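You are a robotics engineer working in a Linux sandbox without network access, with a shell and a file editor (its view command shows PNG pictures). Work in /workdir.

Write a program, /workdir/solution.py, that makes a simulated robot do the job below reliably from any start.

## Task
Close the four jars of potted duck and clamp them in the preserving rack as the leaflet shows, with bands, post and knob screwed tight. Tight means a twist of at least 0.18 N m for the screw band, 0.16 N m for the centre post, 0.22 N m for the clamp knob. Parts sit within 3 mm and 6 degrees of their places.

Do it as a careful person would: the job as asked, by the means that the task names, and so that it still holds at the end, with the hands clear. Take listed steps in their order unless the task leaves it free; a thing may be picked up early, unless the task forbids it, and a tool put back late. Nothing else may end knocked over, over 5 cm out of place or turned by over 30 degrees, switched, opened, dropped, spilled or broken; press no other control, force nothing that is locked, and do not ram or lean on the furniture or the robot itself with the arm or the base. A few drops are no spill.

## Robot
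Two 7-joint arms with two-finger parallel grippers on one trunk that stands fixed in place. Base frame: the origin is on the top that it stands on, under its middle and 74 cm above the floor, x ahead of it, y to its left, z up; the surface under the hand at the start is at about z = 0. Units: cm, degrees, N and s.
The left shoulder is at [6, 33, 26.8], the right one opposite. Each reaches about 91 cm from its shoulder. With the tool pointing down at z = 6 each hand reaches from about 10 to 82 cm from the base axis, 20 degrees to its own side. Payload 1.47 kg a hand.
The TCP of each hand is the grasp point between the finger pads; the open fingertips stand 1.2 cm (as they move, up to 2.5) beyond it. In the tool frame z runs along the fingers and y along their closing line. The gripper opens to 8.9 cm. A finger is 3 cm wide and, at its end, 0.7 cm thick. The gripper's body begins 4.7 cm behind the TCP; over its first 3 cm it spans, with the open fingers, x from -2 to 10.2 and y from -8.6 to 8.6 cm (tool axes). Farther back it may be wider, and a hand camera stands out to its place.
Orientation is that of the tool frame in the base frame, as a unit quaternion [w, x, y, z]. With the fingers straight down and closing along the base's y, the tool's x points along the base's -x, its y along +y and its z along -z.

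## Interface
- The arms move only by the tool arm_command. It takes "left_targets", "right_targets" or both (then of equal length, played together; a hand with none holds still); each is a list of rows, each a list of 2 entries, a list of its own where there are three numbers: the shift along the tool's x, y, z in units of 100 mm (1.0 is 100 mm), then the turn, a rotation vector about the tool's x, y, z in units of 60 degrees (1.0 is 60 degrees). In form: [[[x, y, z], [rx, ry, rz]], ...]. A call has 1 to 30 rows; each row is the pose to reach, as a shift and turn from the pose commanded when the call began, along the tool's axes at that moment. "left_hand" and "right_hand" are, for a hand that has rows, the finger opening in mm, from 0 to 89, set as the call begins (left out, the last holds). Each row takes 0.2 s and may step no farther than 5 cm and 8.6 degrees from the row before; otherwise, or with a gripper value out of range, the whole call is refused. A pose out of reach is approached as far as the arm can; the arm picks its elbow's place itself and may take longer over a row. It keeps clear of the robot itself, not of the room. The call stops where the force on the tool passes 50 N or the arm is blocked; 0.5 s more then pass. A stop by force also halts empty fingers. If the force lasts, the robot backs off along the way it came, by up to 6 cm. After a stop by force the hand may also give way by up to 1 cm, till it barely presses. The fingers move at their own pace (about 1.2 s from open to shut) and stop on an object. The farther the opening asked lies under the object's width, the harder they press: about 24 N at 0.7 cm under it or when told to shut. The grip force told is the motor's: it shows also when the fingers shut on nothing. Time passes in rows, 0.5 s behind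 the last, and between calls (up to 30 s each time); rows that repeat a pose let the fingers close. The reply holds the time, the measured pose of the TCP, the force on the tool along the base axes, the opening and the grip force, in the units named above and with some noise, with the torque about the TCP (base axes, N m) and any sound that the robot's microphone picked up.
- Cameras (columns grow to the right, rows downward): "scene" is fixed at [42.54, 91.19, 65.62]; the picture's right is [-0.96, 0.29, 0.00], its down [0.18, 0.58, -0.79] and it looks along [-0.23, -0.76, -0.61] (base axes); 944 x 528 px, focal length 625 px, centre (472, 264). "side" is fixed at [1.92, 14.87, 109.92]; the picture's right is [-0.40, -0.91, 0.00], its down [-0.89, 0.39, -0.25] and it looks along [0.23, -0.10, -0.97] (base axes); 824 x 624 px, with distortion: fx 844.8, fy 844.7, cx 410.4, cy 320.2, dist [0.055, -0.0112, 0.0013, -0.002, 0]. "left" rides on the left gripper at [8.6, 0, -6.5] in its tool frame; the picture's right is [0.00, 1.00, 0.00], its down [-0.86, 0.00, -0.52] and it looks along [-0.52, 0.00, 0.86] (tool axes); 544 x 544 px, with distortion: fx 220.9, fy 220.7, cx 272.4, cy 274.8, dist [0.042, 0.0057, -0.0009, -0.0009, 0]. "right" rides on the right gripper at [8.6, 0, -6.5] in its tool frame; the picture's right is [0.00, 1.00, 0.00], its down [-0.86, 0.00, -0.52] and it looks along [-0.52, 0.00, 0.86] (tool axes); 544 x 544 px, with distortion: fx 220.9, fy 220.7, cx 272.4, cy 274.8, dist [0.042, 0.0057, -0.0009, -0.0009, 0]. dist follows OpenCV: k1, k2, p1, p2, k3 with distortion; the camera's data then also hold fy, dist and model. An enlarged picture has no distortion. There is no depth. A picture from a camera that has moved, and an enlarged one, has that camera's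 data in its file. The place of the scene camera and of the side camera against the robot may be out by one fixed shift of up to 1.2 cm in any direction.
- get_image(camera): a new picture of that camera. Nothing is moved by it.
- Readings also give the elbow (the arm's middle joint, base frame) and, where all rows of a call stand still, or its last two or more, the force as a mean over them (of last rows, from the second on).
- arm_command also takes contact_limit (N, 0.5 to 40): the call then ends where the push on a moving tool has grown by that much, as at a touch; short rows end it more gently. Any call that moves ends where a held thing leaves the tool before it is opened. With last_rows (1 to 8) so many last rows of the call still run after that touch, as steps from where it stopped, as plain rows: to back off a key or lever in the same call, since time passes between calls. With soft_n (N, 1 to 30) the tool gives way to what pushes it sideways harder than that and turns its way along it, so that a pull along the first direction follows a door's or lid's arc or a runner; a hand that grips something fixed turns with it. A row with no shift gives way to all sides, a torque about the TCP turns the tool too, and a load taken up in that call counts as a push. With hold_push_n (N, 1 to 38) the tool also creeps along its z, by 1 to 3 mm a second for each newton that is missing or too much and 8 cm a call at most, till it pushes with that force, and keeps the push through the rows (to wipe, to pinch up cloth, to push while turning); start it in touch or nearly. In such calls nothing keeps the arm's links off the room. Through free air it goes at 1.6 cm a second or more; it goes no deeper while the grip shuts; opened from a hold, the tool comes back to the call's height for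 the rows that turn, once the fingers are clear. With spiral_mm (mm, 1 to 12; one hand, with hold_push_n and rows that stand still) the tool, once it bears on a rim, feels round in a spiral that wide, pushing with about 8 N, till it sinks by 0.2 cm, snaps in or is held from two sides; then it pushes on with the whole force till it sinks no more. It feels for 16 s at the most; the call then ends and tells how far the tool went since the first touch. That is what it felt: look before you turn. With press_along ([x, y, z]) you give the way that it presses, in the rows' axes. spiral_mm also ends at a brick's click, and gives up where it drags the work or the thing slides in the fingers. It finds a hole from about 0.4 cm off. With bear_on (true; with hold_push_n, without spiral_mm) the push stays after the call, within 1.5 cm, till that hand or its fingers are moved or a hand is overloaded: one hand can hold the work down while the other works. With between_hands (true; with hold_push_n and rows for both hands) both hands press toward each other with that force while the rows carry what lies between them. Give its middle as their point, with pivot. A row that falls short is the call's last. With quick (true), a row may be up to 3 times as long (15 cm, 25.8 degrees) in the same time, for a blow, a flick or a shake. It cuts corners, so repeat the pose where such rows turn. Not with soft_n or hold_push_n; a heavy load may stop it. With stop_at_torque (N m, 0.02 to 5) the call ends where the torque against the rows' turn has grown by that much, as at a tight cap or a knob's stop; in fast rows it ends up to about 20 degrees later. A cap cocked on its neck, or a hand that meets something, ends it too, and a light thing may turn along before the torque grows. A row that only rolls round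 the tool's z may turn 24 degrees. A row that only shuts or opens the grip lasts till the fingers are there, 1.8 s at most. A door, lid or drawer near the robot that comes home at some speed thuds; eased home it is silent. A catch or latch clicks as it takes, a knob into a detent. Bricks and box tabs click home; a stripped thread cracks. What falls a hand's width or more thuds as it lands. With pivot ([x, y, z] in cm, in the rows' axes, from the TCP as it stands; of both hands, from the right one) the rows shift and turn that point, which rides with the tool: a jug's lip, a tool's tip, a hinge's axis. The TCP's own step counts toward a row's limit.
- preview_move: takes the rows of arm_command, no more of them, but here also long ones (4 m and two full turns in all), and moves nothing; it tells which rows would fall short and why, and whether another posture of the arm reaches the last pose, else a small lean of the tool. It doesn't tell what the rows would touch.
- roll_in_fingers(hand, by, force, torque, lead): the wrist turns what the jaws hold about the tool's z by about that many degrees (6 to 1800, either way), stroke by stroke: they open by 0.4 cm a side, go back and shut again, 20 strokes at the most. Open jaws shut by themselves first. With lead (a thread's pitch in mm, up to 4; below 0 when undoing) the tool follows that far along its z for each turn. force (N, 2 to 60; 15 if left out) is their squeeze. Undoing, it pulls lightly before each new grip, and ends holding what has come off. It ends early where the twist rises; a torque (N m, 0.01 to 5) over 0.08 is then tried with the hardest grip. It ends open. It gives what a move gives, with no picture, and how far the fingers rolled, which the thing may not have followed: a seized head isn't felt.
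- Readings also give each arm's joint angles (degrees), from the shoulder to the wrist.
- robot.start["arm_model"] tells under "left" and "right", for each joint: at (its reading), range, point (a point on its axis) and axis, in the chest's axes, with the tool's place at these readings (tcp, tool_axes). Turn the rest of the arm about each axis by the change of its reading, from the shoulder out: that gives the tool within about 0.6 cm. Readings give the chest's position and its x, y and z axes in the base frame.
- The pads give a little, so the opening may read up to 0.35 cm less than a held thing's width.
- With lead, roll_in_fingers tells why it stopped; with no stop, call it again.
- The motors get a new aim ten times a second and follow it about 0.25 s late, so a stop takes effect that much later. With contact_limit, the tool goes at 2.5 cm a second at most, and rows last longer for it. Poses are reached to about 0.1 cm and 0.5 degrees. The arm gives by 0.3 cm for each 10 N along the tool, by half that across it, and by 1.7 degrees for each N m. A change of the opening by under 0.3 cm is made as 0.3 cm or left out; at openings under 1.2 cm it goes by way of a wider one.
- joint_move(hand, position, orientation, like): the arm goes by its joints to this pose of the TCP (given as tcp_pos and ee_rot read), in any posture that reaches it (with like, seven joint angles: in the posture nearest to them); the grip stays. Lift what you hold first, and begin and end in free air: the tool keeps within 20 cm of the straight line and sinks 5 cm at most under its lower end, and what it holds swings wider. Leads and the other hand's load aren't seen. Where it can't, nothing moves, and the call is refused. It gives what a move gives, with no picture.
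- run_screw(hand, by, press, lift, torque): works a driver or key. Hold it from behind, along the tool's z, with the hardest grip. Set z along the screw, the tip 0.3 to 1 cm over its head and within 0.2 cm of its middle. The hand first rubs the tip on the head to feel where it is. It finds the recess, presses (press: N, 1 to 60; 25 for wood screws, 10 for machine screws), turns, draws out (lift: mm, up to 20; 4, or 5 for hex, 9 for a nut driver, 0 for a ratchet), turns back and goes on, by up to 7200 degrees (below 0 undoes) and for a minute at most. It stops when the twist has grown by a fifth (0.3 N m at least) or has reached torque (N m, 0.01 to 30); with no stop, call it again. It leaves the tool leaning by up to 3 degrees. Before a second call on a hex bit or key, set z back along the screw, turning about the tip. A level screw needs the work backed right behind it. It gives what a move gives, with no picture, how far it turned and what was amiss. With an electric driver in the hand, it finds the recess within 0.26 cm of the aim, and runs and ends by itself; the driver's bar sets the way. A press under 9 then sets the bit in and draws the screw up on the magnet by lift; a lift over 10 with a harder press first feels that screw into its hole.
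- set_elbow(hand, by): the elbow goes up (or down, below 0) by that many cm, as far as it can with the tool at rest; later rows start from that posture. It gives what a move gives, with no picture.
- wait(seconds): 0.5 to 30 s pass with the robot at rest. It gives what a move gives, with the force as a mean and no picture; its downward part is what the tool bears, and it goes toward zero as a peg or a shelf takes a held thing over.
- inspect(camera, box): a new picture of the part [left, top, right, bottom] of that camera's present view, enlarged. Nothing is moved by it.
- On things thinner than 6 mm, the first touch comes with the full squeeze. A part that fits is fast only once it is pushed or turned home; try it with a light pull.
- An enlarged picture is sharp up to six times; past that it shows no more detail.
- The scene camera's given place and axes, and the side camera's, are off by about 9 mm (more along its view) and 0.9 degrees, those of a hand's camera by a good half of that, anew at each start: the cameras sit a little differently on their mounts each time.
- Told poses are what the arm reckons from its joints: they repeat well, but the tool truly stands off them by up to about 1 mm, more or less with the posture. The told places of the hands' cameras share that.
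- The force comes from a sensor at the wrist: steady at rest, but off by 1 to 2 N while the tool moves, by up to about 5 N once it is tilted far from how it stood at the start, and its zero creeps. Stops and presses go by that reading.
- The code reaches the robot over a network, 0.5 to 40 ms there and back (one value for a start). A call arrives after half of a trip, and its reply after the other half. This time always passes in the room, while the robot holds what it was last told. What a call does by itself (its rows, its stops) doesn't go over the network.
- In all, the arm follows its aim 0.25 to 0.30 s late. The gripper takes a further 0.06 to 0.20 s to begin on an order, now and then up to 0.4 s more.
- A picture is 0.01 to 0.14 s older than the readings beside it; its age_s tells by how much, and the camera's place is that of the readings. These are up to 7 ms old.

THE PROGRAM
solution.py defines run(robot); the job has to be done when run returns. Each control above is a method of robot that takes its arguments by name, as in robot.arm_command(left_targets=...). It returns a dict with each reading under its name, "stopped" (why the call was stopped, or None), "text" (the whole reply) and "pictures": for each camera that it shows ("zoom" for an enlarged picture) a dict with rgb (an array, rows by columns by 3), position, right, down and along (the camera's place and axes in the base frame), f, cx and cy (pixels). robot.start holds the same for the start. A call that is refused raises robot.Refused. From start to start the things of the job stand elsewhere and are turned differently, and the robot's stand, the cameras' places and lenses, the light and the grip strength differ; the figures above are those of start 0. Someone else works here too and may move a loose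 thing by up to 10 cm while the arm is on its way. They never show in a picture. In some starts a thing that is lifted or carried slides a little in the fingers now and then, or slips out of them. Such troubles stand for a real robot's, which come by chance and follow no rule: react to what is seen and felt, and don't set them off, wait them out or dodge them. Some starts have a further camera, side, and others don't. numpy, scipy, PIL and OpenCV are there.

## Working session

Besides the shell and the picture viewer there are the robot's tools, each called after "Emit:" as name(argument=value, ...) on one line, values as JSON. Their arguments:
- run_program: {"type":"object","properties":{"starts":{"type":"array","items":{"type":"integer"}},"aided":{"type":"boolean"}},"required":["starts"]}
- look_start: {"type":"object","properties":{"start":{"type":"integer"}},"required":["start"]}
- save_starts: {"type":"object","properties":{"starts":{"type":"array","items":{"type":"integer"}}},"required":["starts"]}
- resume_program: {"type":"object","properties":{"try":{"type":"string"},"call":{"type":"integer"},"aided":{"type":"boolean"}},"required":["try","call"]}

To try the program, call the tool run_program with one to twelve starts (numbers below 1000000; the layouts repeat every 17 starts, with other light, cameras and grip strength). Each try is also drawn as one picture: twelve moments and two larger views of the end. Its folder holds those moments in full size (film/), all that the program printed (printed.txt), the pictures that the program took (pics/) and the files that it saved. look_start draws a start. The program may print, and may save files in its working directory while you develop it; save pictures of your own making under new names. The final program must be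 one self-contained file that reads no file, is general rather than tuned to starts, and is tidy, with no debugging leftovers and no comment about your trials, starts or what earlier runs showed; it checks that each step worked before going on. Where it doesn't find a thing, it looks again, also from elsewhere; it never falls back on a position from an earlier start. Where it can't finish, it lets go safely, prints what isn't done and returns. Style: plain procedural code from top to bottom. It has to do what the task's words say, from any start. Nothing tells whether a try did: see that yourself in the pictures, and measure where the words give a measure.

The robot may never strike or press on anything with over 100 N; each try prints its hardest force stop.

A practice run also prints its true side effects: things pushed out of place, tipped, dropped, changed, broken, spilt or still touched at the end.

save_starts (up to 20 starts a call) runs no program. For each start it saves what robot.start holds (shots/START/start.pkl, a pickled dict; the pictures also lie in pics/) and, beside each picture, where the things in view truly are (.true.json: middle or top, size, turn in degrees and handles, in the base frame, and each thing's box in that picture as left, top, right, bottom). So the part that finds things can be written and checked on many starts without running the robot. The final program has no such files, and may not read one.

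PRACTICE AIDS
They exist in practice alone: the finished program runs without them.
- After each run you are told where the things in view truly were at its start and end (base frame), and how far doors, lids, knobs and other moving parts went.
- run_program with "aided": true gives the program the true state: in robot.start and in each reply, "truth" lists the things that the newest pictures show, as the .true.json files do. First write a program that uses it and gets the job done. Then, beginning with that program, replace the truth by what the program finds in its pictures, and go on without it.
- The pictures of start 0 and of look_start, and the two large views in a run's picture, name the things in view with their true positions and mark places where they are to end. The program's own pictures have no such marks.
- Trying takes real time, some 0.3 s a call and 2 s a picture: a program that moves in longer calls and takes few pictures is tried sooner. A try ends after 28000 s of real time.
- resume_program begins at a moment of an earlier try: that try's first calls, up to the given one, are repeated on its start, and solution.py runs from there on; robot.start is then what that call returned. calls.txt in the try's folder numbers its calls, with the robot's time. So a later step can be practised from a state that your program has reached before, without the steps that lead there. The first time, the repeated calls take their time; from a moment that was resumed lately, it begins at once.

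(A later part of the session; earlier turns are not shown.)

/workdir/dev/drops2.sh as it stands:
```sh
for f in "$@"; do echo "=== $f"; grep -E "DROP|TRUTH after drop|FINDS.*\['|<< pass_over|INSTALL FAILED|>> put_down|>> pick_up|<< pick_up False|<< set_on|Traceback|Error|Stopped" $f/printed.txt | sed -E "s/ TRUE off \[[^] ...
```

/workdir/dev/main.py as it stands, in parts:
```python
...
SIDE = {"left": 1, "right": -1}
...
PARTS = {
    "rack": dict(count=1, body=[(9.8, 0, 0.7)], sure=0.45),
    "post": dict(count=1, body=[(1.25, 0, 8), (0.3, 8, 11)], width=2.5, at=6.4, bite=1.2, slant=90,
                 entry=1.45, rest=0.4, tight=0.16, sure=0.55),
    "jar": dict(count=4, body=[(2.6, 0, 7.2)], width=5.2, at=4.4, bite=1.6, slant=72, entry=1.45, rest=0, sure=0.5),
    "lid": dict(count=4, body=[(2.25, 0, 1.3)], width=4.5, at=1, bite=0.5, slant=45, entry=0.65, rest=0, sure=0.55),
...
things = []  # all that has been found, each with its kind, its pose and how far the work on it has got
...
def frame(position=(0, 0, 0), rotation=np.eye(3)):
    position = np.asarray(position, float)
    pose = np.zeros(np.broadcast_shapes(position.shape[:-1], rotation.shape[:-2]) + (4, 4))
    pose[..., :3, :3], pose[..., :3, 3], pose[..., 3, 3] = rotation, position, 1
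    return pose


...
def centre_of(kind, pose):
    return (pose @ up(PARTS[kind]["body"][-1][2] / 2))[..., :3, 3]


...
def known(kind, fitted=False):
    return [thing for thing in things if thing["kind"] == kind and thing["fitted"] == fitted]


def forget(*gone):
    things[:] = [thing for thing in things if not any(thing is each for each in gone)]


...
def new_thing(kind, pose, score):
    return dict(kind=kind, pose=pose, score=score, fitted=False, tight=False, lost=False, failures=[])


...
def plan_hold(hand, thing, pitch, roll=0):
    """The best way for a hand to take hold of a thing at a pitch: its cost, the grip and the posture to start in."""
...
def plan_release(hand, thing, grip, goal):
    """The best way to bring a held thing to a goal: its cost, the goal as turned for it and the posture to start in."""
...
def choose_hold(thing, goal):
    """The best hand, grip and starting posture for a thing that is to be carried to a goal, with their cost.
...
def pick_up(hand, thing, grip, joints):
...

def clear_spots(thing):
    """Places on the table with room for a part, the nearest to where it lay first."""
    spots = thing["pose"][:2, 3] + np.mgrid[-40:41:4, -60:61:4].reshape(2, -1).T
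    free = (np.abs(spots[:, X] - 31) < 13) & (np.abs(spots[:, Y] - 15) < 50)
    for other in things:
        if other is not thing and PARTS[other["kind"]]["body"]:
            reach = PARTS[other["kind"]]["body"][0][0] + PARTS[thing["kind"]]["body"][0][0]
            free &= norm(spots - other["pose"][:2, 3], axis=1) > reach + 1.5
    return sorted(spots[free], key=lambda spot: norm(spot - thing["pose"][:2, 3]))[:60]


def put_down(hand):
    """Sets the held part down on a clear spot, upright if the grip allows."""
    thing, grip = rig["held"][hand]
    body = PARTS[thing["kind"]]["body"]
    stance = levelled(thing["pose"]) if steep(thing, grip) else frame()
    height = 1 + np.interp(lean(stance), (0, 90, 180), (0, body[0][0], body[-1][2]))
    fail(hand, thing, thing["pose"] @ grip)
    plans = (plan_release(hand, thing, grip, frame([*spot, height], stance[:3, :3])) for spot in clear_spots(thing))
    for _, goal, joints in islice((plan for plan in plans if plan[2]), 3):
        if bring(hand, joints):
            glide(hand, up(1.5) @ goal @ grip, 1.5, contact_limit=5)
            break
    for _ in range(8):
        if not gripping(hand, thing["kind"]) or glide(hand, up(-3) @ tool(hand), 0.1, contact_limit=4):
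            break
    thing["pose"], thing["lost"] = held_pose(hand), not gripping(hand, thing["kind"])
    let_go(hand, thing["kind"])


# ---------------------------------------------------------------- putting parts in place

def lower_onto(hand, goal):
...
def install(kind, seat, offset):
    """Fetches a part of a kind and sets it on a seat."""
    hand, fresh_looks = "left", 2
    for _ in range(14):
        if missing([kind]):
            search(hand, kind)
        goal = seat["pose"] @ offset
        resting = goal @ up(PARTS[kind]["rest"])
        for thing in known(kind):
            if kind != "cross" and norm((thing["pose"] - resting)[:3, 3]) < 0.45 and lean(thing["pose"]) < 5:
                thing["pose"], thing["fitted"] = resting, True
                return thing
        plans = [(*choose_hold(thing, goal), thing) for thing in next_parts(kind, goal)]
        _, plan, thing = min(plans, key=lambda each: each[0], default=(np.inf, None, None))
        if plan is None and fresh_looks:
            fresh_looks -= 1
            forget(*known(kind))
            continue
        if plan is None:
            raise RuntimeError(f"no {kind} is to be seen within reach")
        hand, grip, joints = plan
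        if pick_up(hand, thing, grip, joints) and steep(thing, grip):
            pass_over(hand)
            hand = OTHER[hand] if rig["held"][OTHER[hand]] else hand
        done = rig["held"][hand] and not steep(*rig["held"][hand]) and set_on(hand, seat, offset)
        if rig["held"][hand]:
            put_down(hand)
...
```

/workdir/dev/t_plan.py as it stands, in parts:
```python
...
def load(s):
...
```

```bash
cd /workdir; sed -i 's/islice((plan for plan in plans if plan\[2\]), 3)/islice((plan for plan in plans if plan[0] < np.inf), 3)/' dev/main.py; sh dev/drops2.sh runs/029_start9 runs/029_start10 runs/029_start13 | grep -v "FINDS.* 0\.[45][0-9] tilt [0-9]*\]$" | cut -c1-150; sh dev/drops2.sh runs/029_start0 | grep -v "FINDS" | cut -c1-150 | head -70
```

```text
=== runs/029_start9
[ 138] >> pick_up left post [39.8 43.03 0.68] lean 0.4 pitch 0
[ 178] DROP post from [42.87 41.56 7.61]
[ 180] TRUTH after drop [(post, [47.0, 39.3, 1.5], 60.0, 97)]
[ 180] << pick_up False
[ 182] FINDS left post [[46.88 39.17 1.72] lean 98 0.62 tilt 97]
[ 196] FINDS left post [[47.1 39.41 1.17] lean 98 0.66 tilt 97]
[ 328] >> pick_up left post [42.07 41.46 2.27] lean 97.7 pitch 72
[ 389] << set_on True
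[ 389] >> pick_up left jar [43.68 25.56 0.95] lean 0.2 pitch 0
[ 438] << set_on True
[ 438] >> pick_up left jar [42.33 34.32 1.04] lean 0.0 pitch 0
[ 465] DROP jar from [43.15 34.55 8.93]
[ 467] TRUTH after drop [(jar, [21.2, 35.4, 4.2], 10.0, 18), (jar, [31.6, 32.6, 4.5], 5.0, 0), (jar, [42.6, 33.6, 4.5], -36.0, 0), (jar, [41.2, 10.5, 
[ 467] << pick_up False
[ 468] FINDS left jar [[42.64 33.5 4.53] lean 0 0.88 tilt 0, [42.65 33.49 2.75] lean 179 0.80 tilt 0]
[ 468] >> pick_up left jar [42.64 33.5 0.93] lean 0.1 pitch 0
[ 532] << set_on True
[ 532] >> pick_up left jar [31.53 32.55 0.9 ] lean 0.3 pitch 0
[ 579] << set_on True
[ 579] >> pick_up left jar [22.27 35.35 0.72] lean 17.6 pitch 45
[ 604] DROP jar from [22.34 36.54 8.29]
[ 606] TRUTH after drop [(jar, [22.4, 55.4, 2.6], 62.0, 90), (jar, [32.3, 2.3, 4.3], 107.0, 0), (jar, [32.7, 10.9, 4.3], -23.0, 0), (jar, [41.2, 10.5,
[ 606] << pick_up False
[ 627] >> pick_up left jar [26.86 56.01 2.62] lean 89.9 pitch 20
[ 706] << set_on True
=== runs/029_start10
[ 143] >> pick_up left post [39.24 48.39 0.92] lean 0.3 pitch 0
[ 181] DROP post from [41.7 50.23 9.08]
[ 183] TRUTH after drop [(post, [42.5, 54.3, 1.5], 175.0, 96)]
[ 183] << pick_up False
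[ 184] FINDS left post [[42.53 54.31 1.39] lean 97 0.74 tilt 96]
[ 184] >> pick_up left post [40.78 49.14 2.07] lean 97.1 pitch 45
[ 258] << set_on True
[ 263] >> pick_up left jar [45.28 33.24 0.84] lean 16.0 pitch 0
[ 294] DROP jar from [45.56 33.6 7.12]
[ 296] TRUTH after drop [(jar, [25.2, 39.8, 4.5], 163.0, 0), (jar, [24.8, 30.6, 4.5], -111.0, 0), (jar, [38.4, 41.3, 4.5], -69.0, 0), (jar, [50.6, 36.
[ 296] << pick_up False
[ 362] FINDS left jar [[50.76 36. 2.71] lean 90 0.76 tilt 90]
[ 362] >> pick_up left jar [38.35 41.29 1.05] lean 0.2 pitch 0
[ 435] << set_on True
[ 435] >> pick_up right jar [24.86 30.61 0.93] lean 0.3 pitch 10
[ 492] << set_on True
[ 492] >> pick_up left jar [25.2 39.8 0.99] lean 0.2 pitch 20
[ 523] DROP jar from [25.1 40.47 7.01]
[ 526] TRUTH after drop [(jar, [25.4, 49.1, 3.5], 176.0, 90), (jar, [31.5, 17.5, 4.3], 31.0, 0), (jar, [40.1, 16.4, 4.3], 28.0, 0), (jar, [50.6, 36.0,
[ 526] << pick_up False
[ 592] FINDS left jar [[50.78 36.03 2.69] lean 90 0.76 tilt 90]
[ 592] >> pick_up left jar [25.12 45.46 3.58] lean 90.1 pitch 20
[ 666] << set_on True
[ 666] >> pick_up left jar [48.22 33.5 2.66] lean 89.5 pitch 60
[ 689] << pick_up False
[ 689] >> pick_up left jar [48.12 33.38 2.58] lean 89.9 pitch 45
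[ 739] << set_on True
=== runs/029_start13
[ 142] >> pick_up left post [39.7 47.93 0.82] lean 0.2 pitch 0
[ 178] DROP post from [41.16 49.75 6.35]
[ 181] TRUTH after drop [(post, [40.8, 49.1, 6.4], 93.0, 0)]
[ 181] << pick_up False
[ 182] >> pick_up left post [40.81 49.04 0.69] lean 0.2 pitch 0
[ 236] << set_on True
[ 236] >> pick_up left jar [35.77 37.68 1. ] lean 0.2 pitch 0
[ 292] << set_on True
[ 292] >> pick_up left jar [33.92 51.6 0.77] lean 20.1 pitch 0
[ 325] DROP jar from [32.83 52.47 8.52]
[ 327] TRUTH after drop [(jar, [21.0, 42.7, 4.1], -40.0, 16), (jar, [24.5, 31.6, 4.5], -141.0, 0), (jar, [39.0, 17.2, 4.3], 116.0, 0), (jar, [28.1, 55
[ 327] << pick_up False
[ 328] FINDS left jar [[28.07 55.72 2.65] lean 89 0.77 tilt 90]
[ 328] >> pick_up right jar [24.49 31.42 0.93] lean 0.8 pitch 10
[ 380] DROP jar from [23.2 31.79 8.95]
[ 383] TRUTH after drop [(jar, [21.0, 42.7, 4.1], -40.0, 16), (jar, [19.2, 31.6, 2.6], -90.0, 90), (jar, [39.0, 17.2, 4.3], 116.0, 0), (jar, [28.1, 55
[ 383] << pick_up False
[ 384] FINDS right jar [[19.2 31.59 2.62] lean 90 0.82 tilt 90]
[ 416] FINDS left jar [[28.05 55.65 2.54] lean 90 0.74 tilt 90]
[ 416] >> pick_up left jar [21.91 42.47 0.81] lean 15.9 pitch 45
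[ 503] << set_on True
[ 503] >> pick_up left jar [31.14 53.8 2.54] lean 89.9 pitch 20
[ 537] DROP jar from [31.05 53.66 11.23]
[ 540] TRUTH after drop [(jar, [30.3, 18.1, 4.3], 15.0, 0), (jar, [19.2, 31.6, 2.6], -90.0, 90), (jar, [39.0, 17.2, 4.3], 116.0, 0), (jar, [41.0, 56.3
[ 540] << pick_up False
[ 608] FINDS left jar [[19.33 31.54 2.81] lean 90 0.69 tilt 90]
[ 676] FINDS right jar [[18.8 31.38 2.45] lean 90 0.70 tilt 90]
[ 710] >> pick_up left jar [37.82 54.28 2.55] lean 89.7 pitch 45
[ 786] << set_on True
[ 786] >> pick_up left jar [22.79 31.44 2.54] lean 89.6 pitch 150
[ 868] << pass_over True
[ 896] << set_on True
=== runs/029_start0
[ 142] >> pick_up left post [35.47 53.91 0.59] lean 0.6 pitch 0
[ 179] DROP post from [38.21 53.2 6.48]
[ 181] TRUTH after drop [(post, [48.0, 81.4, -60.8], -16.0, 41)]
[ 181] << pick_up False
[ 324] >> pick_up left post [38.71 -6.29 2.73] lean 26.4 pitch 0
[ 348] << pick_up False
[ 499] >> pick_up left post [59.38 71.78 0.24] lean 79.1 pitch 45
[ 521] << pick_up False
[ 664] >> pick_up left post [38.38 -6.26 2.35] lean 26.3 pitch 0
[ 688] << pick_up False
[ 834] >> pick_up left post [10.64 55.66 0.05] lean 75.3 pitch 60
[ 859] << pick_up False
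[1013] >> pick_up left post [39.11 -5.25 3.47] lean 24.6 pitch 0
[1037] << pick_up False
[1192] >> pick_up left post [38.69 -6.48 2.95] lean 26.2 pitch 0
[1217] << pick_up False
[1542] >> pick_up left post [38.53 -6.34 2.65] lean 26.5 pitch 0
[1566] << pick_up False
[1722] >> pick_up left post [38.42 -6.37 2.64] lean 26.4 pitch 0
[1747] << pick_up False
[1901] >> pick_up left post [38.77 -5.8 1.8 ] lean 19.7 pitch 0
[1924] << pick_up False
[2063] >> pick_up left post [49.93 8.99 1.19] lean 32.3 pitch 0
[2086] << pick_up False
[2220] >> pick_up left post [57.44 43.63 5.68] lean 124.4 pitch 90
[2239] << pick_up False
[2387] >> pick_up right post [ 19.93 -38.18 2.59] lean 103.4 pitch 90
[2407] << pick_up False
[2407] INSTALL FAILED post the post could not be put in its place
[2407] >> pick_up left jar [35.73 37.17 1.05] lean 0.2 pitch 0
[2439] DROP jar from [35.52 36.7 6.35]
[2441] TRUTH after drop [(jar, [19.6, 44.8, 4.5], -24.0, 0), (jar, [23.8, 35.9, 4.5], 32.0, 0), (jar, [35.2, 35.8, 4.5], 90.0, 0), (jar, [20.3, 53.6, 
[2441] << pick_up False
[2443] >> pick_up left jar [35.19 35.78 0.97] lean 0.1 pitch 0
[2514] << set_on True
[2514] >> pick_up left jar [20.31 53.72 0.79] lean 0.7 pitch 10
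[2568] << set_on True
[2568] >> pick_up left jar [23.85 35.82 0.9 ] lean 0.0 pitch 20
[2620] << set_on True
[2620] >> pick_up left jar [19.68 44.73 0.99] lean 0.1 pitch 20
[2634] << pick_up False
[2637] >> pick_up right jar [25.17 37.82 0.94] lean 0.1 pitch 20
[2722] << set_on True
```

```bash
cd /workdir; F='s/ Tz [-0-9.]+//; s/ +/ /g'; awk '/\[ 329\] >> pick_up/{p=1} p' runs/029_start4/printed.txt | sed -E "$F" | cut -c1-210 | head -42; echo; awk '/\[ 906\] >> pick_up/{p=1} p' runs/029_start1/printed.txt | sed -E "$F" | cut -c1-210 | head -24
```

```text
[ 329] >> pick_up left post [41.34 53.07 2.15] lean 98.1 pitch 45
[ 346] joint r [24.99, -39.93, 36.97] q [-13, -55, -1, 136, -5, 97, 7] gap 8.87 F [-0.7, -0.1, -0.3] 
[ 348] joint r [27.97, -74.1, 36.0] q [-80, -2, 18, 98, 1, 85, -1] gap 8.87 F [-0.7, -0.1, -0.2] 
[ 352] joint l [44.42, 66.42, 22.05] q [-60, 59, 20, 38, 13, 129, -141] gap 1.63 F [0.9, 0.6, -0.1] 
[ 353] arm_c l {'left_hand': 41.0} [44.42, 66.41, 22.04] q [-60, 59, 20, 38, 13, 129, -141] gap 4.05 F [1.0, 0.7, -0.1] 
[ 353] fit#192 post [41.09 52.98 2.2 ] lean 98.1 score 0.61 delta [-0.02 0.22 -0.16 0. 0. 0. ] TRUE off [-0.03 0.02 0.18] tilt 98 yaw -155.0
[ 360] arm_c l {'contact_limit': 6} [44.14, 66.27, 6.8] q [-60, 63, 15, 55, 11, 110, -150] gap 4.05 F [0.9, 0.4, -0.1] 
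[ 360] fit#193 post [41.14 52.93 2.17] lean 97.5 score 0.63 delta [ 0.03 -0.06 -0.03 -0.38 -0.61 -0. ] TRUE off [-0.04 0.05 0.15] tilt 98 yaw -155.0
[ 360] fit#194 post [41.14 52.91 2.12] lean 97.5 score 0.62 delta [-1.05 -0.07 0.02 -0.51 7.53 0. ] TRUE off [-0.03 0.07 0.2 ] tilt 98 yaw -155.0
[ 361] arm_c l {'contact_limit': 6} [44.1, 66.19, 6.92] q [-60, 62, 15, 57, 11, 109, -150] gap 4.05 F [0.8, 0.7, 0.2] 
[ 367] arm_c l {'contact_limit': 5} [43.01, 60.95, 2.84] q [-60, 54, 16, 79, 13, 94, -152] gap 4.05 F [0.9, 0.8, 0.9] STOP stopped in row 25 (left hand): the force on the tool changed by as much as was asked; t
[ 369] arm_c l [44.07, 66.22, 6.9] q [-60, 62, 16, 57, 11, 108, -150] gap 4.05 F [0.9, 0.9, 0.1] 
[ 369] << pick_up False
[ 369] TRUTH pick_up [('rack', [35.2, 15.9, 1.0], -97.0, 0), ('jar', [32.0, 43.9, 4.5], -101.0, 0), ('lid', [26.2, -1.0, 1.6], -90.0, 0), ('jar', [32.8, 58.4, 4.1], -108.0, 15), ('lid', [24.1, -11.6, 1.6], -137
[ 369] >> pick_up left post [41.14 52.93 2.17] lean 97.5 pitch 60
[ 372] joint r [28.02, -73.97, 36.01] q [-80, -2, 17, 98, 1, 85, 0] gap 8.87 F [-0.7, 0.1, 0.5] 
[ 373] arm_c l [44.11, 66.28, 22.0] q [-60, 56, 18, 44, 14, 126, -142] gap 4.05 F [1.0, 0.6, 0.1] 
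[ 377] joint l [43.74, 64.6, 22.02] q [-47, 33, -3, 74, 19, 106, 27] gap 4.05 F [0.7, 0.9, 0.0] 
[ 378] arm_c l {'left_hand': 41.0} [43.73, 64.61, 22.01] q [-47, 33, -3, 74, 19, 106, 27] gap 4.05 F [0.9, 0.8, 0.1] 
[ 378] fit#195 post [41.09 53. 2.29] lean 97.5 score 0.64 delta [-0.13 0.05 0.04 -0. -0. -0. ] TRUE off [ 0. -0.01 0.02] tilt 98 yaw -155.0
[ 384] arm_c l {'contact_limit': 6} [43.71, 64.52, 8.72] q [-47, 40, -2, 85, 18, 89, 23] gap 4.05 F [1.2, 0.9, 0.0] 
[ 384] fit#196 post [41.04 53.05 2.35] lean 97.3 score 0.72 delta [-0.06 0.07 0.04 0.41 -0.18 0. ] TRUE off [ 0.02 -0.07 -0.05] tilt 98 yaw -155.0
[ 384] fit#197 post [41.06 53.07 2.34] lean 97.2 score 0.72 delta [-1.09 0.04 0.13 0.23 7.25 0. ] TRUE off [ 0.01 -0.09 -0.05] tilt 98 yaw -155.0
[ 386] arm_c l {'contact_limit': 6} [43.75, 64.7, 8.86] q [-48, 40, -1, 84, 18, 90, 22] gap 4.05 F [0.9, 0.6, 0.2] 
[ 391] arm_c l {'contact_limit': 5} [42.68, 60.32, 3.04] q [-45, 39, -1, 98, 20, 77, 20] gap 4.05 F [1.4, 1.4, 1.4] 
[ 393] arm_c l {'left_hand': 17.0} [42.65, 60.42, 3.09] q [-45, 39, -1, 97, 19, 78, 21] gap 2.49 F [0.5, 2.2, 2.8] 
[ 394] arm_c l [42.63, 60.29, 4.92] q [-45, 37, -1, 98, 19, 80, 22] gap 2.49 F [0.8, 0.6, -1.3] 
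[ 396] arm_c l [42.55, 60.3, 21.96] q [-45, 24, -2, 88, 19, 101, 28] gap 2.49 F [0.8, 0.4, -2.1] 
[ 396] fit#198 post [40.84 52.9 21.25] lean 97.3 score 0.75 delta [-0.06 0.01 -0.11 0.5 -0.02 0. ] TRUE off [ 0.07 0.07 -0.05] tilt 97 yaw -145.0
[ 396] << pick_up True
[ 396] >> set_on left
[ 397] joint r [28.02, -73.97, 36.02] q [-80, -2, 17, 98, 1, 85, 0] gap 8.87 F [-0.5, 0.2, 0.0] 
[ 401] joint l [35.05, 14.2, 22.01] q [51, 12, 7, 115, -35, 104, 149] gap 2.49 F [0.5, 1.3, -1.2] 
[ 401] fit#199 post [35.15 15.83 14.51] lean 0.1 score 0.77 delta [ 0.03 -0.04 -0.06 0.02 0.03 0. ] TRUE off [ 0.04 -0.03 -0.11] tilt 0 yaw 90.0
[ 401] fit#200 rack [35.24 15.91 -0. ] lean 0.1 score 0.28 delta [ 0. 0.02 -0. -0. 0. -0.11] TRUE off [-0.04 -0.01 0.65] tilt 0 yaw -97.0
[ 401] << set_on False
[ 401] TRUTH set_on [('rack', [35.2, 15.9, 1.0], -97.0, 0), ('jar', [32.0, 43.9, 4.5], -101.0, 0), ('lid', [26.2, -1.0, 1.6], -90.0, 0), ('jar', [32.8, 58.4, 4.1], -108.0, 15), ('lid', [24.1, -11.6, 1.6], -137.
[ 401] >> put_down left
Traceback (most recent call last):
 File "solution.py", line 1508, in run
 try: _run(robot)
 ~~~~^^^^^^^

[ 906] >> pick_up left jar [18.73 52.21 2.71] lean 89.9 pitch 90
[ 930] joint r [28.02, -73.96, 36.0] q [-80, -2, 17, 98, 1, 85, 0] gap 8.89 F [-0.1, 0.2, -0.1] 
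[ 933] joint l [13.8, 55.21, 22.01] q [-68, -22, -11, 139, 7, 91, 110] gap 4.39 F [0.6, 0.7, -0.1] 
[ 934] arm_c l {'left_hand': 68.0} [13.81, 55.21, 22.0] q [-68, -22, -11, 139, 7, 91, 110] gap 6.8 F [0.6, 0.6, -0.1] 
[ 934] fit#433 jar [18.82 52.14 2.57] lean 89.9 score 0.80 delta [ 0.14 0.08 -0.08 0. 0. -0. ] TRUE off [0.03 0.03 0.03] tilt 90 yaw -81.0
[ 941] arm_c l {'contact_limit': 6} [13.8, 55.08, 9.0] q [-67, -8, -12, 151, 9, 66, 105] gap 6.8 F [0.6, 1.0, -0.1] 
[ 941] fit#434 jar [18.89 52.18 2.54] lean 89.7 score 0.76 delta [ 0.02 -0.02 -0.07 -0.02 -0.19 -0. ] TRUE off [-0.04 -0. 0.04] tilt 90 yaw -81.0
[ 941] fit#435 jar [18.89 52.17 2.54] lean 89.7 score 0.76 delta [ 0.03 -0.02 -0.07 -0.02 -0.26 0. ] TRUE off [-0.04 -0. 0.04] tilt 90 yaw -81.0
[ 942] arm_c l {'contact_limit': 6} [14.08, 55.16, 8.98] q [-67, -8, -12, 150, 9, 66, 105] gap 6.8 F [0.4, 1.0, 0.1] 
[ 947] arm_c l {'contact_limit': 5} [14.43, 52.29, 3.94] q [-65, -3, -11, 157, 12, 55, 103] gap 6.8 F [0.4, 1.0, -0.1] 
[ 948] arm_c l {'left_hand': 44.0} [14.42, 52.26, 3.99] q [-65, -4, -12, 158, 13, 55, 103] gap 5.11 F [-0.7, 1.4, 0.3] 
[ 950] arm_c l [14.39, 52.32, 5.95] q [-65, -8, -12, 157, 11, 59, 105] gap 5.11 F [0.6, 0.8, -2.4] 
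[ 951] arm_c l [14.37, 52.3, 22.02] q [-66, -28, -11, 144, 7, 91, 113] gap 5.11 F [0.5, 0.5, -2.1] 
[ 951] fit#436 jar [18.8 52.28 20.61] lean 89.6 score 0.76 delta [-0.05 0.07 0.03 -0.07 0.36 0. ] TRUE off [ 0.06 -0.01 0.07] tilt 90 yaw -81.0
[ 951] << pick_up True
[ 951] >> set_on left
[ 951] << set_on False
[ 951] TRUTH set_on [('rack', [35.6, 20.1, 1.0], -85.0, 0), ('jar', [39.7, 24.8, 4.3], -16.0, 0), ('lid', [17.2, -4.4, 0.7], -97.0, 0), ('jar', [15.3, 51.7, 20.6], -81.0, 90), ('lid', [31.6, -17.4, 1.6], -113.0
[ 951] >> put_down left
Traceback (most recent call last):
 File "solution.py", line 1508, in run
 try: _run(robot)
 ~~~~^^^^^^^
 File "solution.py", line 1409, in run
```

```bash
cd /workdir; python - <<'EOF'
s=open('dev/main.py').read()
def rep(a,b):
    global s
    assert s.count(a)==1,(s.count(a),a)
    s=s.replace(a,b)
rep('''def clear_spots(thing):
    """Places on the table with room for a part, the nearest to where it lay first."""
''','''def clear_spots(thing, aside):
    """Places on the table with room for a part, the nearest to where it lay first, but at least aside from there."""
''')
rep('''    free = (np.abs(spots[:, X] - 31) < 13) & (np.abs(spots[:, Y] - 15) < 50)
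''','''    free = (np.abs(spots[:, X] - 31) < 13) & (np.abs(spots[:, Y] - 15) < 50)
    free &= norm(spots - thing["pose"][:2, 3], axis=1) >= aside
''')
rep('''def put_down(hand):''','''def put_down(hand, aside=0):''')
rep('''    plans = (plan_release(hand, thing, grip, frame([*spot, height], stance[:3, :3])) for spot in clear_spots(thing))
''','''    goals = [frame([*spot, height], stance[:3, :3]) for spot in clear_spots(thing, aside)]
    plans = (plan_release(hand, thing, grip, goal) for goal in goals)
''')
rep('''# ---------------------------------------------------------------- putting parts in place
''','''def make_room(thing):
    """Sets aside the nearest loose part that hems a thing in and can itself be gripped."""
    def distance(other):
        return norm(centre_of(other["kind"], other["pose"]) - centre_of(thing["kind"], thing["pose"]))

    loose = [other for other in things if "width" in PARTS[other["kind"]] and not other["fitted"]]
    for other in sorted(loose, key=distance)[1:]:
        plan = choose_hold(other, other["pose"])[1] if distance(other) < 11 else None
        if plan:
            hand, grip, joints = plan
            if pick_up(hand, other, grip, joints):
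                put_down(hand, aside=12)
            if other["lost"]:
                forget(other)
            return


# ---------------------------------------------------------------- putting parts in place
''')
rep('''    hand, fresh_looks = "left", 2
''','''    hand, fresh_starts = "left", 4
''')
rep('''        if plan is None and fresh_looks:
            fresh_looks -= 1
            forget(*known(kind))
            continue
''','''        if plan is None and fresh_starts:
            fresh_starts -= 1
            if thing:
                make_room(thing)
            forget(*known(kind))
            continue
''')
open('dev/main.py','w').write(s)
EOF
cat > dev/t_cover.py <<'EOF'
import sys; sys.path.insert(0,'dev')
from t_plan import *
kind=sys.argv[1]; ys=np.arange(*map(float,sys.argv[2:5])); xs=np.arange(*map(float,sys.argv[5:8]))
rack=load(0); things[:]=[rack]
t=new_thing(kind,frame(),1); things.append(t)
print('y\\x ',' '.join('%4.0f'%x for x in xs))
for y in ys:
    row=[]
    for x in xs:
        t['pose']=frame([x,y,0.05]); r=PARTS[kind]['body'][0][0]
        if min(np.hypot(x-6,abs(y)-33)-6.4,np.hypot(x,y)-5)<r: row.append('   #'); continue
        best=np.inf
        for p in (0,20,-20,30,-30,45,-45,60,-60):
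            for h in (['left'] if y>8 else ['right'] if y<-8 else SIDE):
                if best>0.15*abs(p)+4:
                    best=min(best,plan_hold(h,t,p)[0])
        row.append('%4.0f'%best)
    print('%4.0f'%y,' '.join(row),flush=True)
EOF
export OMP_NUM_THREADS=1; (timeout 560 python dev/t_cover.py lid -36 -10 3 -8 20 3 > /tmp/c1.txt &  timeout 560 python dev/t_cover.py lid -9 12 3 -8 20 3 > /tmp/c2.txt; wait); cat /tmp/c1.txt; tail -n +2 /tmp/c2.txt
```

```text
y\x    -8   -5   -2    1    4    7   10   13   16   19
 -36    9   12    #    #    #    #    #    #   13    9
 -33   10   12    #    #    #    #    #    #   13    9
 -30    9   12    #    #    #    #    #    #   13    9
 -27    8   10   13    #    #    #    #   14   11    8
 -24    8    8   10   13   14   14   13   11    9    8
 -21    7    8    8    9   11   10    9    8    8    7
 -18    6    6    8    8    9    9    8    8    7    6
 -15    6    7    6    8    9    7    6    6    6    7
 -12    6    7    8   10   10    7    7    7    6    7
  -9    3    5    9   10    9    7    7    6    5    3
  -6    7    8    #    #    #    7    7    2    2    2
  -3   12    #    #    #    #   11    7    3    2    2
   0  inf    #    #    #    #    #    7    6    2    2
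   3   12    #    #    #    #   11    7    3    2    2
   6    8    8    #    #    #    7    6    3    2    2
   9    3    5    9   10    9    7    7    6    5    3
```

```bash
cd /workdir; sed -i 's/clear_spots(thing)/clear_spots(thing, 0)/' dev/t_fall*.py dev/x4.py; cat dev/main.py dev/trace.py dev/x5.py > solution.py; python -c "import ast;ast.parse(open('solution.py').read())"
```

```text
(no output)
```

Emit:
run_program(starts=[1,4,2,5,7,14], aided=true)

```text
start 1: the program ran to its end; ended at 1073 s after 603 calls; force stops 0; side effects: none; picture: runs/030_start1/film.png
truly, at the start (base frame, cm): preserving rack middle [35.6, 20.1, 1.0], turned -85.0 degrees; potted duck jar middle [30.6, 62.7, 4.1], turned 48.0 degrees; glass lid middle [17.2, -4.4, 0.7], turned -97.0 degrees; potted duck jar middle [23.4, 53.3, 4.5], turned -132.0 degrees; glass lid middle [31.6, -17.4, 1.6], turned -113.0 degrees; potted duck jar middle [22.2, 39.2, 4.5], turned -40.0 degrees; glass lid middle [14.0, 2.8, 0.7], turned -146.0 degrees; potted duck jar middle [30.7, 50.5, 4.5], turned 176.0 degrees; glass lid middle [6.6, -18.8, 0.7], turned 147.0 degrees; hold-down cross middle [44.3, -1.3, 1.8], turned -90.0 degrees; screw band middle [39.8, -24.0, 1.8], turned -152.0 degrees; screw band middle [33.7, -4.1, 2.0], turned 90.0 degrees; screw band middle [40.0, -13.8, 2.0], turned -93.0 degrees; screw band middle [50.3, -24.1, 1.6], turned 163.0 degrees; centre post middle [40.4, 55.7, 6.4], turned 82.0 degrees; clamp knob middle [48.0, -14.5, 2.0], turned 117.0 degrees
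truly, at the end (base frame, cm): preserving rack middle [35.6, 20.1, 1.0], turned -85.0 degrees; potted duck jar middle [31.7, 15.6, 4.3], turned 18.0 degrees; glass lid middle [17.2, -4.4, 0.7], turned -97.0 degrees; potted duck jar middle [30.9, 24.2, 4.3], turned -142.0 degrees; glass lid middle [31.6, -17.4, 1.6], turned -113.0 degrees; potted duck jar middle [40.2, 16.3, 4.3], turned 45.0 degrees; glass lid middle [14.0, 2.8, 0.7], turned -146.0 degrees; potted duck jar middle [39.5, 24.8, 4.3], turned -107.0 degrees; glass lid middle [6.6, -18.8, 0.7], turned 147.0 degrees; hold-down cross middle [44.3, -1.3, 1.8], turned -90.0 degrees; screw band middle [39.8, -24.0, 1.8], turned -152.0 degrees; screw band middle [33.7, -4.1, 2.0], turned 90.0 degrees; screw band middle [40.0, -13.8, 2.0], turned -93.0 degrees; screw band middle [50.3, -24.1, 1.6], turned 163.0 degrees; centre post middle [35.6, 20.1, 6.6], turned -27.0 degrees; clamp knob middle [48.0, -14.5, 2.0], turned 117.0 degrees
--------------------------------------------------------------------------------------------------------------------------------------------------------------------------------------------------------------------------------------------------------------------------------------------------------------------------------------------------------------------------------------------------------------------------------------------------------------------------------------------------------------------------------------------------------------------------------------------------------------------------------------------------------------------------------------------------------------------------------------------------------------------------------------------------------------------------------------------------------------------------------------------------------------------------------------------------------------------------------------------------------------------------------------------------------------------------------------------------------------------------------------------------------------------------------------------------------------------------------------------------------------------------------------------------------------------------------------------------------------------------------------------------------------------------------------------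-------------------------------------------------------------------------------------------------------------------------------------------------------------------------------------------------------------------------------------------------------------------------------------------------------------------------------------------------------------------------------------------------------------------------------------------------------------------------------------------------------------------------------------------------------------------------------------------------------------------------------------------------------------------------------------------------------------------------------------------------------------------------------------------------------------------------------------------------------------------------------------------------------------------------------------------------------------------------------------------------------------------------------------------------------------------------------------------------------------------------------------------------------

start 4: the program ran to its end; ended at 1687 s after 998 calls; force stops 0; side effects: none; picture: runs/030_start4/film.png
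truly, at the start (base frame, cm): preserving rack middle [35.2, 15.9, 1.0], turned -97.0 degrees; potted duck jar middle [32.0, 43.9, 4.5], turned -101.0 degrees; glass lid middle [26.2, -1.0, 1.6], turned -90.0 degrees; potted duck jar middle [32.8, 58.4, 4.1], turned -108.0 degrees; glass lid middle [24.1, -11.6, 1.6], turned -137.0 degrees; potted duck jar middle [29.7, 34.9, 4.5], turned 2.0 degrees; glass lid middle [18.7, -0.7, 0.7], turned 10.0 degrees; potted duck jar middle [41.4, 32.0, 4.5], turned -127.0 degrees; glass lid middle [14.9, -21.4, 0.7], turned -144.0 degrees; hold-down cross middle [43.8, -6.0, 1.8], turned -90.0 degrees; screw band middle [48.8, -24.2, 2.0], turned 58.0 degrees; screw band middle [33.2, -8.8, 2.0], turned 90.0 degrees; screw band middle [33.2, -16.6, 2.0], turned 90.0 degrees; screw band middle [31.3, -28.8, 1.8], turned -154.0 degrees; centre post middle [39.8, 53.0, 6.4], turned 90.0 degrees; clamp knob middle [43.9, -16.5, 2.0], turned 153.0 degrees
truly, at the end (base frame, cm): preserving rack middle [35.2, 15.9, 1.0], turned -97.0 degrees; potted duck jar middle [31.5, 20.7, 4.3], turned -15.0 degrees; glass lid middle [26.2, -1.0, 1.6], turned -90.0 degrees; potted duck jar middle [30.5, 12.1, 4.3], turned -120.0 degrees; glass lid middle [24.1, -11.6, 1.6], turned -137.0 degrees; potted duck jar middle [39.1, 11.1, 4.3], turned 47.0 degrees; glass lid middle [18.7, -0.7, 0.7], turned 10.0 degrees; potted duck jar middle [40.1, 19.6, 4.3], turned 46.0 degrees; glass lid middle [14.9, -21.4, 0.7], turned -144.0 degrees; hold-down cross middle [43.8, -6.0, 1.8], turned -90.0 degrees; screw band middle [48.8, -24.2, 2.0], turned 58.0 degrees; screw band middle [33.2, -8.8, 2.0], turned 90.0 degrees; screw band middle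 [33.2, -16.6, 2.0], turned 90.0 degrees; screw band middle [31.3, -28.8, 1.8], turned -154.0 degrees; centre post middle [35.2, 15.9, 6.6], turned -100.0 degrees; clamp knob middle [43.9, -16.5, 2.0], turned 153.0 degrees
-----------------------------------------------------------------------------------------------------------------------------------------------------------------------------------------------------------------------------------------------------------------------------------------------------------------------------------------------------------------------------------------------------------------------------------------------------------------------------------------------------------------------------------------------------------------------------------------------------------------------------------------------------------------------------------------------------------------------------------------------------------------------------------------------------------------------------------------------------------------------------------------------------------------------------------------------------------------------------------------------------------------------------------------------------------------------------------------------------------------------------------------------------------------------------------------------------------------------------------------------------------------------------------------------------------------------------------------------------------------------------------------------------------------------------------------------------------------------------------------------------------------------------------------------------------------------------------------------------------------------------------------------------------------------------------------------------------------------------------------------------------------------------------------------------------------------------------------------------------------------------------------------------------------------------------------------------------------------------------------------------------------------------------------------------------------------------------------------------------------------------------------------------------------------------------------------------------------------------------------------------------------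----------------------------------------------------------------------------------------------------------------------------------------------------------------------------------------------------------------------------------------------------------------------------------------------------------------------------------

start 2: the program ran to its end; ended at 1205 s after 652 calls; force stops 0; side effects: none; picture: runs/030_start2/film.png
truly, at the start (base frame, cm): preserving rack middle [34.3, 7.8, 1.0], turned -87.0 degrees; potted duck jar middle [23.0, 42.7, 4.5], turned -66.0 degrees; glass lid middle [13.5, -15.7, 0.7], turned -152.0 degrees; potted duck jar middle [37.1, 23.6, 4.5], turned -157.0 degrees; glass lid middle [26.2, -18.8, 1.6], turned -90.0 degrees; potted duck jar middle [41.1, 36.6, 4.5], turned -40.0 degrees; glass lid middle [31.4, -33.7, 1.6], turned 26.0 degrees; potted duck jar middle [20.6, 34.4, 4.2], turned -153.0 degrees; glass lid middle [17.3, -23.6, 0.7], turned 2.0 degrees; hold-down cross middle [43.8, -16.0, 1.8], turned -90.0 degrees; screw band middle [32.0, -8.7, 2.0], turned -71.0 degrees; screw band middle [33.2, -18.8, 2.0], turned 90.0 degrees; screw band middle [42.3, -28.8, 2.0], turned 37.0 degrees; screw band middle [40.9, -37.4, 2.0], turned -71.0 degrees; centre post middle [38.5, 44.0, 6.4], turned 93.0 degrees; clamp knob middle [49.8, -34.5, 2.0], turned -101.0 degrees
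truly, at the end (base frame, cm): preserving rack middle [34.3, 7.8, 1.0], turned -87.0 degrees; potted duck jar middle [29.8, 11.7, 4.3], turned 87.0 degrees; glass lid middle [13.5, -15.7, 0.7], turned -152.0 degrees; potted duck jar middle [30.3, 3.3, 4.3], turned -171.0 degrees; glass lid middle [26.2, -18.8, 1.6], turned -90.0 degrees; potted duck jar middle [38.4, 12.3, 4.3], turned 75.0 degrees; glass lid middle [31.4, -33.7, 1.6], turned 26.0 degrees; potted duck jar middle [16.7, 36.3, 2.6], turned -169.0 degrees; glass lid middle [17.3, -23.6, 0.7], turned 2.0 degrees; hold-down cross middle [43.8, -16.0, 1.8], turned -90.0 degrees; screw band middle [32.0, -8.7, 2.0], turned -71.0 degrees; screw band middle [33.2, -18.8, 2.0], turned 90.0 degrees; screw band middle [42.3, -28.8, 2.0], turned 37.0 degrees; screw band middle [40.9, -37.4, 2.0], turned -71.0 degrees; centre post middle [34.3, 7.8, 6.6], turned 35.0 degrees; clamp knob middle [49.8, -34.5, 2.0], turned -101.0 degrees
------------------------------------------------------------------------------------------------------------------------------------------------------------------------------------------------------------------------------------------------------------------------------------------------------------------------------------------------------------------------------------------------------------------------------------------------------------------------------------------------------------------------------------------------------------------------------------------------------------------------------------------------------------------------------------------------------------------------------------------------------------------------------------------------------------------------------------------------------------------------------------------------------------------------------------------------------------------------------------------------------------------------------------------------------------------------------------------------------------------------------------------------------------------------------------------------------------------------------------------------------------------------------------------------------------------------------------------------------------------------------------------------------------------------------------------------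---------------------------------------------------------------------------------------------------------------------------------------------------------------------------------------------------------------------------------------------------------------------------------------------------------------------------------------------------------------------------------------------------------------------------------------------------------------------------------------------------------------------------------------------------------------------------------------------------------------------------------------------------------------------------------------------------------------------------------------------------------------------------------------------------------------------------------------------------------------------------------------------------------------------------------------------------------------------------------------------------------------------------------------------------------------------------------------------------------------------------------------------------

start 5: the program ran to its end; ended at 682 s after 399 calls; force stops 0; side effects: none; picture: runs/030_start5/film.png
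truly, at the start (base frame, cm): preserving rack middle [36.5, 22.2, 1.0], turned -83.0 degrees; potted duck jar middle [39.5, 51.0, 4.5], turned -167.0 degrees; glass lid middle [16.7, -5.5, 0.7], turned -43.0 degrees; potted duck jar middle [28.4, 46.6, 4.5], turned 160.0 degrees; glass lid middle [26.3, -12.1, 1.6], turned -171.0 degrees; potted duck jar middle [28.7, 60.0, 4.5], turned -179.0 degrees; glass lid middle [6.4, -13.7, 0.7], turned 103.0 degrees; potted duck jar middle [37.5, 40.5, 4.5], turned -130.0 degrees; glass lid middle [10.8, 5.1, 0.7], turned 127.0 degrees; hold-down cross middle [43.8, -1.0, 1.8], turned -90.0 degrees; screw band middle [32.6, 5.9, 2.0], turned -95.0 degrees; screw band middle [51.8, -12.4, 1.7], turned 67.0 degrees; screw band middle [33.2, -11.6, 2.0], turned 90.0 degrees; screw band middle [46.4, -22.7, 2.0], turned -103.0 degrees; centre post middle [39.8, 58.0, 6.4], turned 90.0 degrees; clamp knob middle [35.9, -20.2, 2.0], turned 154.0 degrees
truly, at the end (base frame, cm): preserving rack middle [36.5, 22.2, 1.0], turned -83.0 degrees; potted duck jar middle [40.4, 27.0, 4.3], turned 66.0 degrees; glass lid middle [16.7, -5.5, 0.7], turned -43.0 degrees; potted duck jar middle [41.4, 18.3, 4.3], turned 31.0 degrees; glass lid middle [26.3, -12.1, 1.6], turned -171.0 degrees; potted duck jar middle [32.8, 17.3, 4.3], turned -97.0 degrees; glass lid middle [6.4, -13.7, 0.7], turned 103.0 degrees; potted duck jar middle [31.8, 25.9, 4.3], turned 104.0 degrees; glass lid middle [10.8, 5.1, 0.7], turned 127.0 degrees; hold-down cross middle [43.8, -1.0, 1.8], turned -90.0 degrees; screw band middle [32.6, 5.9, 2.0], turned -95.0 degrees; screw band middle [51.8, -12.4, 1.7], turned 67.0 degrees; screw band middle [33.2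, -11.6, 2.0], turned 90.0 degrees; screw band middle [46.4, -22.7, 2.0], turned -103.0 degrees; centre post middle [36.5, 22.2, 6.6], turned -128.0 degrees; clamp knob middle [35.9, -20.2, 2.0], turned 154.0 degrees
-----------------------------------------------------------------------------------------------------------------------------------------------------------------------------------------------------------------------------------------------------------------------------------------------------------------------------------------------------------------------------------------------------------------------------------------------------------------------------------------------------------------------------------------------------------------------------------------------------------------------------------------------------------------------------------------------------------------------------------------------------------------------------------------------------------------------------------------------------------------------------------------------------------------------------------------------------------------------------------------------------------------------------------------------------------------------------------------------------------------------------------------------------------------------------------------------------------------------------------------------------------------------------------------------------------------------------------------------------------------------------------------------------------------------------------------------------------------------------------------------------------------------------------------------------------------------------------------------------------------------------------------------------------------------------------------------------------------------------------------------------------------------------------------------------------------------------------------------------------------------------------------------------------------------------------------------------------------------------------------------------------------------------------------------------------------------------------------------------------------------------------------------------------------------------------------------------------------------------------------------------------------------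----------------------------------------------------------------------------------------------------------------------------------------------------------------------------------------------------------------------------------------------------------------------------------------------------------------------------

start 7: the program ran to its end; ended at 3262 s after 1543 calls; force stops 0; side effects: pd jar0 broken; picture: runs/030_start7/film.png
truly, at the start (base frame, cm): preserving rack middle [40.2, 23.7, 1.0], turned -178.0 degrees; potted duck jar middle [29.0, 63.2, 4.2], turned 62.0 degrees; glass lid middle [25.8, -4.0, 1.6], turned 39.0 degrees; potted duck jar middle [28.7, 49.3, 4.5], turned 16.0 degrees; glass lid middle [8.4, -16.3, 0.7], turned -138.0 degrees; potted duck jar middle [38.8, 51.0, 4.5], turned -70.0 degrees; glass lid middle [11.4, 0.9, 0.7], turned 14.0 degrees; potted duck jar middle [36.2, 40.6, 4.5], turned 58.0 degrees; glass lid middle [25.9, -15.5, 1.6], turned 129.0 degrees; hold-down cross middle [43.8, -1.0, 1.8], turned -90.0 degrees; screw band middle [33.2, 4.0, 2.0], turned 90.0 degrees; screw band middle [33.2, -3.8, 2.0], turned 90.0 degrees; screw band middle [33.2, -11.6, 2.0], turned 90.0 degrees; screw band middle [50.0, -20.5, 2.0], turned 90.0 degrees; centre post middle [39.8, 58.0, 6.4], turned 90.0 degrees; clamp knob middle [42.1, -12.0, 2.0], turned 134.0 degrees
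truly, at the end (base frame, cm): preserving rack middle [40.2, 23.7, 1.0], turned -178.0 degrees; potted duck jar middle [-886.8, 188.4, -6073.1], turned 74.0 degrees; glass lid middle [25.8, -4.0, 1.6], turned 39.0 degrees; potted duck jar middle [44.4, 28.1, 4.3], turned -131.0 degrees; glass lid middle [8.4, -16.3, 0.7], turned -138.0 degrees; potted duck jar middle [36.1, 19.1, 4.3], turned 56.0 degrees; glass lid middle [11.4, 0.9, 0.7], turned 14.0 degrees; potted duck jar middle [35.8, 27.8, 4.3], turned 30.0 degrees; glass lid middle [25.9, -15.5, 1.6], turned 129.0 degrees; hold-down cross middle [43.8, -1.0, 1.8], turned -90.0 degrees; screw band middle [33.2, 4.0, 2.0], turned 90.0 degrees; screw band middle [33.2, -3.8, 2.0], turned 90.0 degrees; screw band middle [33.2, -11.6, 2.0], turned 90.0 degrees; screw band middle [50.0, -20.5, 2.0], turned 90.0 degrees; centre post middle [40.2, 23.7, 6.5], turned 41.0 degrees; clamp knob middle [42.1, -12.0, 2.0], turned 134.0 degrees
------------------------------------------------------------------------------------------------------------------------------------------------------------------------------------------------------------------------------------------------------------------------------------------------------------------------------------------------------------------------------------------------------------------------------------------------------------------------------------------------------------------------------------------------------------------------------------------------------------------------------------------------------------------------------------------------------------------------------------------------------------------------------------------------------------------------------------------------------------------------------------------------------------------------------------------------------------------------------------------------------------------------------------------------------------------------------------------------------------------------------------------------------------------------------------------------------------------------------------------------------------------------------------------------------------------------------------------------------------------------------------------------------------------------------------------------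---------------------------------------------------------------------------------------------------------------------------------------------------------------------------------------------------------------------------------------------------------------------------------------------------------------------------------------------------------------------------------------------------------------------------------------------------------------------------------------------------------------------------------------------------------------------------------------------------------------------------------------------------------------------------------------------------------------------------------------------------------------------------------------------------------------------------------------------------------------------------------------------------------------------------------------------------------------------------------------------------------------------------------------------------------------------------------------------------------------------------------------------------

start 14: the program ran to its end; ended at 1033 s after 569 calls; force stops 0; side effects: none; picture: runs/030_start14/film.png
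truly, at the start (base frame, cm): preserving rack middle [35.4, 22.8, 1.0], turned 12.0 degrees; potted duck jar middle [30.1, 42.8, 4.5], turned -172.0 degrees; glass lid middle [22.2, 1.5, 1.3], turned -4.0 degrees; potted duck jar middle [21.4, 43.3, 4.2], turned -173.0 degrees; glass lid middle [16.8, -8.6, 0.7], turned 166.0 degrees; potted duck jar middle [43.1, 48.5, 4.5], turned -166.0 degrees; glass lid middle [25.8, -5.3, 1.6], turned 17.0 degrees; potted duck jar middle [34.0, 61.2, 4.5], turned -166.0 degrees; glass lid middle [13.0, -18.0, 0.7], turned -75.0 degrees; hold-down cross middle [43.8, -1.0, 1.8], turned -90.0 degrees; screw band middle [33.2, 4.0, 2.0], turned 90.0 degrees; screw band middle [50.2, -17.3, 2.0], turned -51.0 degrees; screw band middle [33.2, -11.6, 2.0], turned 90.0 degrees; screw band middle [33.2, -19.4, 2.0], turned 90.0 degrees; centre post middle [39.8, 58.0, 6.4], turned 90.0 degrees; clamp knob middle [42.1, -17.4, 2.0], turned 140.0 degrees
truly, at the end (base frame, cm): preserving rack middle [35.4, 22.8, 1.0], turned 12.0 degrees; potted duck jar middle [32.0, 17.8, 4.3], turned 113.0 degrees; glass lid middle [22.2, 1.5, 1.3], turned -4.0 degrees; potted duck jar middle [40.5, 19.5, 4.3], turned -152.0 degrees; glass lid middle [16.8, -8.6, 0.7], turned 166.0 degrees; potted duck jar middle [30.3, 26.1, 4.3], turned -6.0 degrees; glass lid middle [25.8, -5.3, 1.6], turned 17.0 degrees; potted duck jar middle [38.8, 27.9, 4.3], turned -154.0 degrees; glass lid middle [13.0, -18.0, 0.7], turned -75.0 degrees; hold-down cross middle [43.8, -1.0, 1.8], turned -90.0 degrees; screw band middle [33.2, 4.0, 2.0], turned 90.0 degrees; screw band middle [50.2, -17.3, 2.0], turned -51.0 degrees; screw band middle [33.2, -11.6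, 2.0], turned 90.0 degrees; screw band middle [33.2, -19.4, 2.0], turned 90.0 degrees; centre post middle [35.4, 22.8, 6.6], turned -46.0 degrees; clamp knob middle [42.1, -17.4, 2.0], turned 140.0 degrees
---------------------------------------------------------------------------------------------------------------------------------------------------------------------------------------------------------------------------------------------------------------------------------------------------------------------------------------------------------------------------------------------------------------------------------------------------------------------------------------------------------------------------------------------------------------------------------------------------------------------------------------------------------------------------------------------------------------------------------------------------------------------------------------------------------------------------------------------------------------------------------------------------------------------------------------------------------------------------------------------------------------------------------------------------------------------------------------------------------------------------------------------------------------------------------------------------------------------------------------------------------------------------------------------------------------------------------------------------------------------------------------------------------------------------------------------------------------------------------------------------------------------------------------------------------------------------------------------------------------------------------------------------------------------------------------------------------------------------------------------------------------------------------------------------------------------------------------------------------------------------------------------------------------------------------------------------------------------------------------------------------------------------------------------------------------------------------------------------------------------------------------------------------------------------------------------------------------------------------------------------------------------------------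------------------------------------------------------------------------------------------------------------------------------------------------------------------------------------------------------------------------------------------------------------------------------------------------------------------
```

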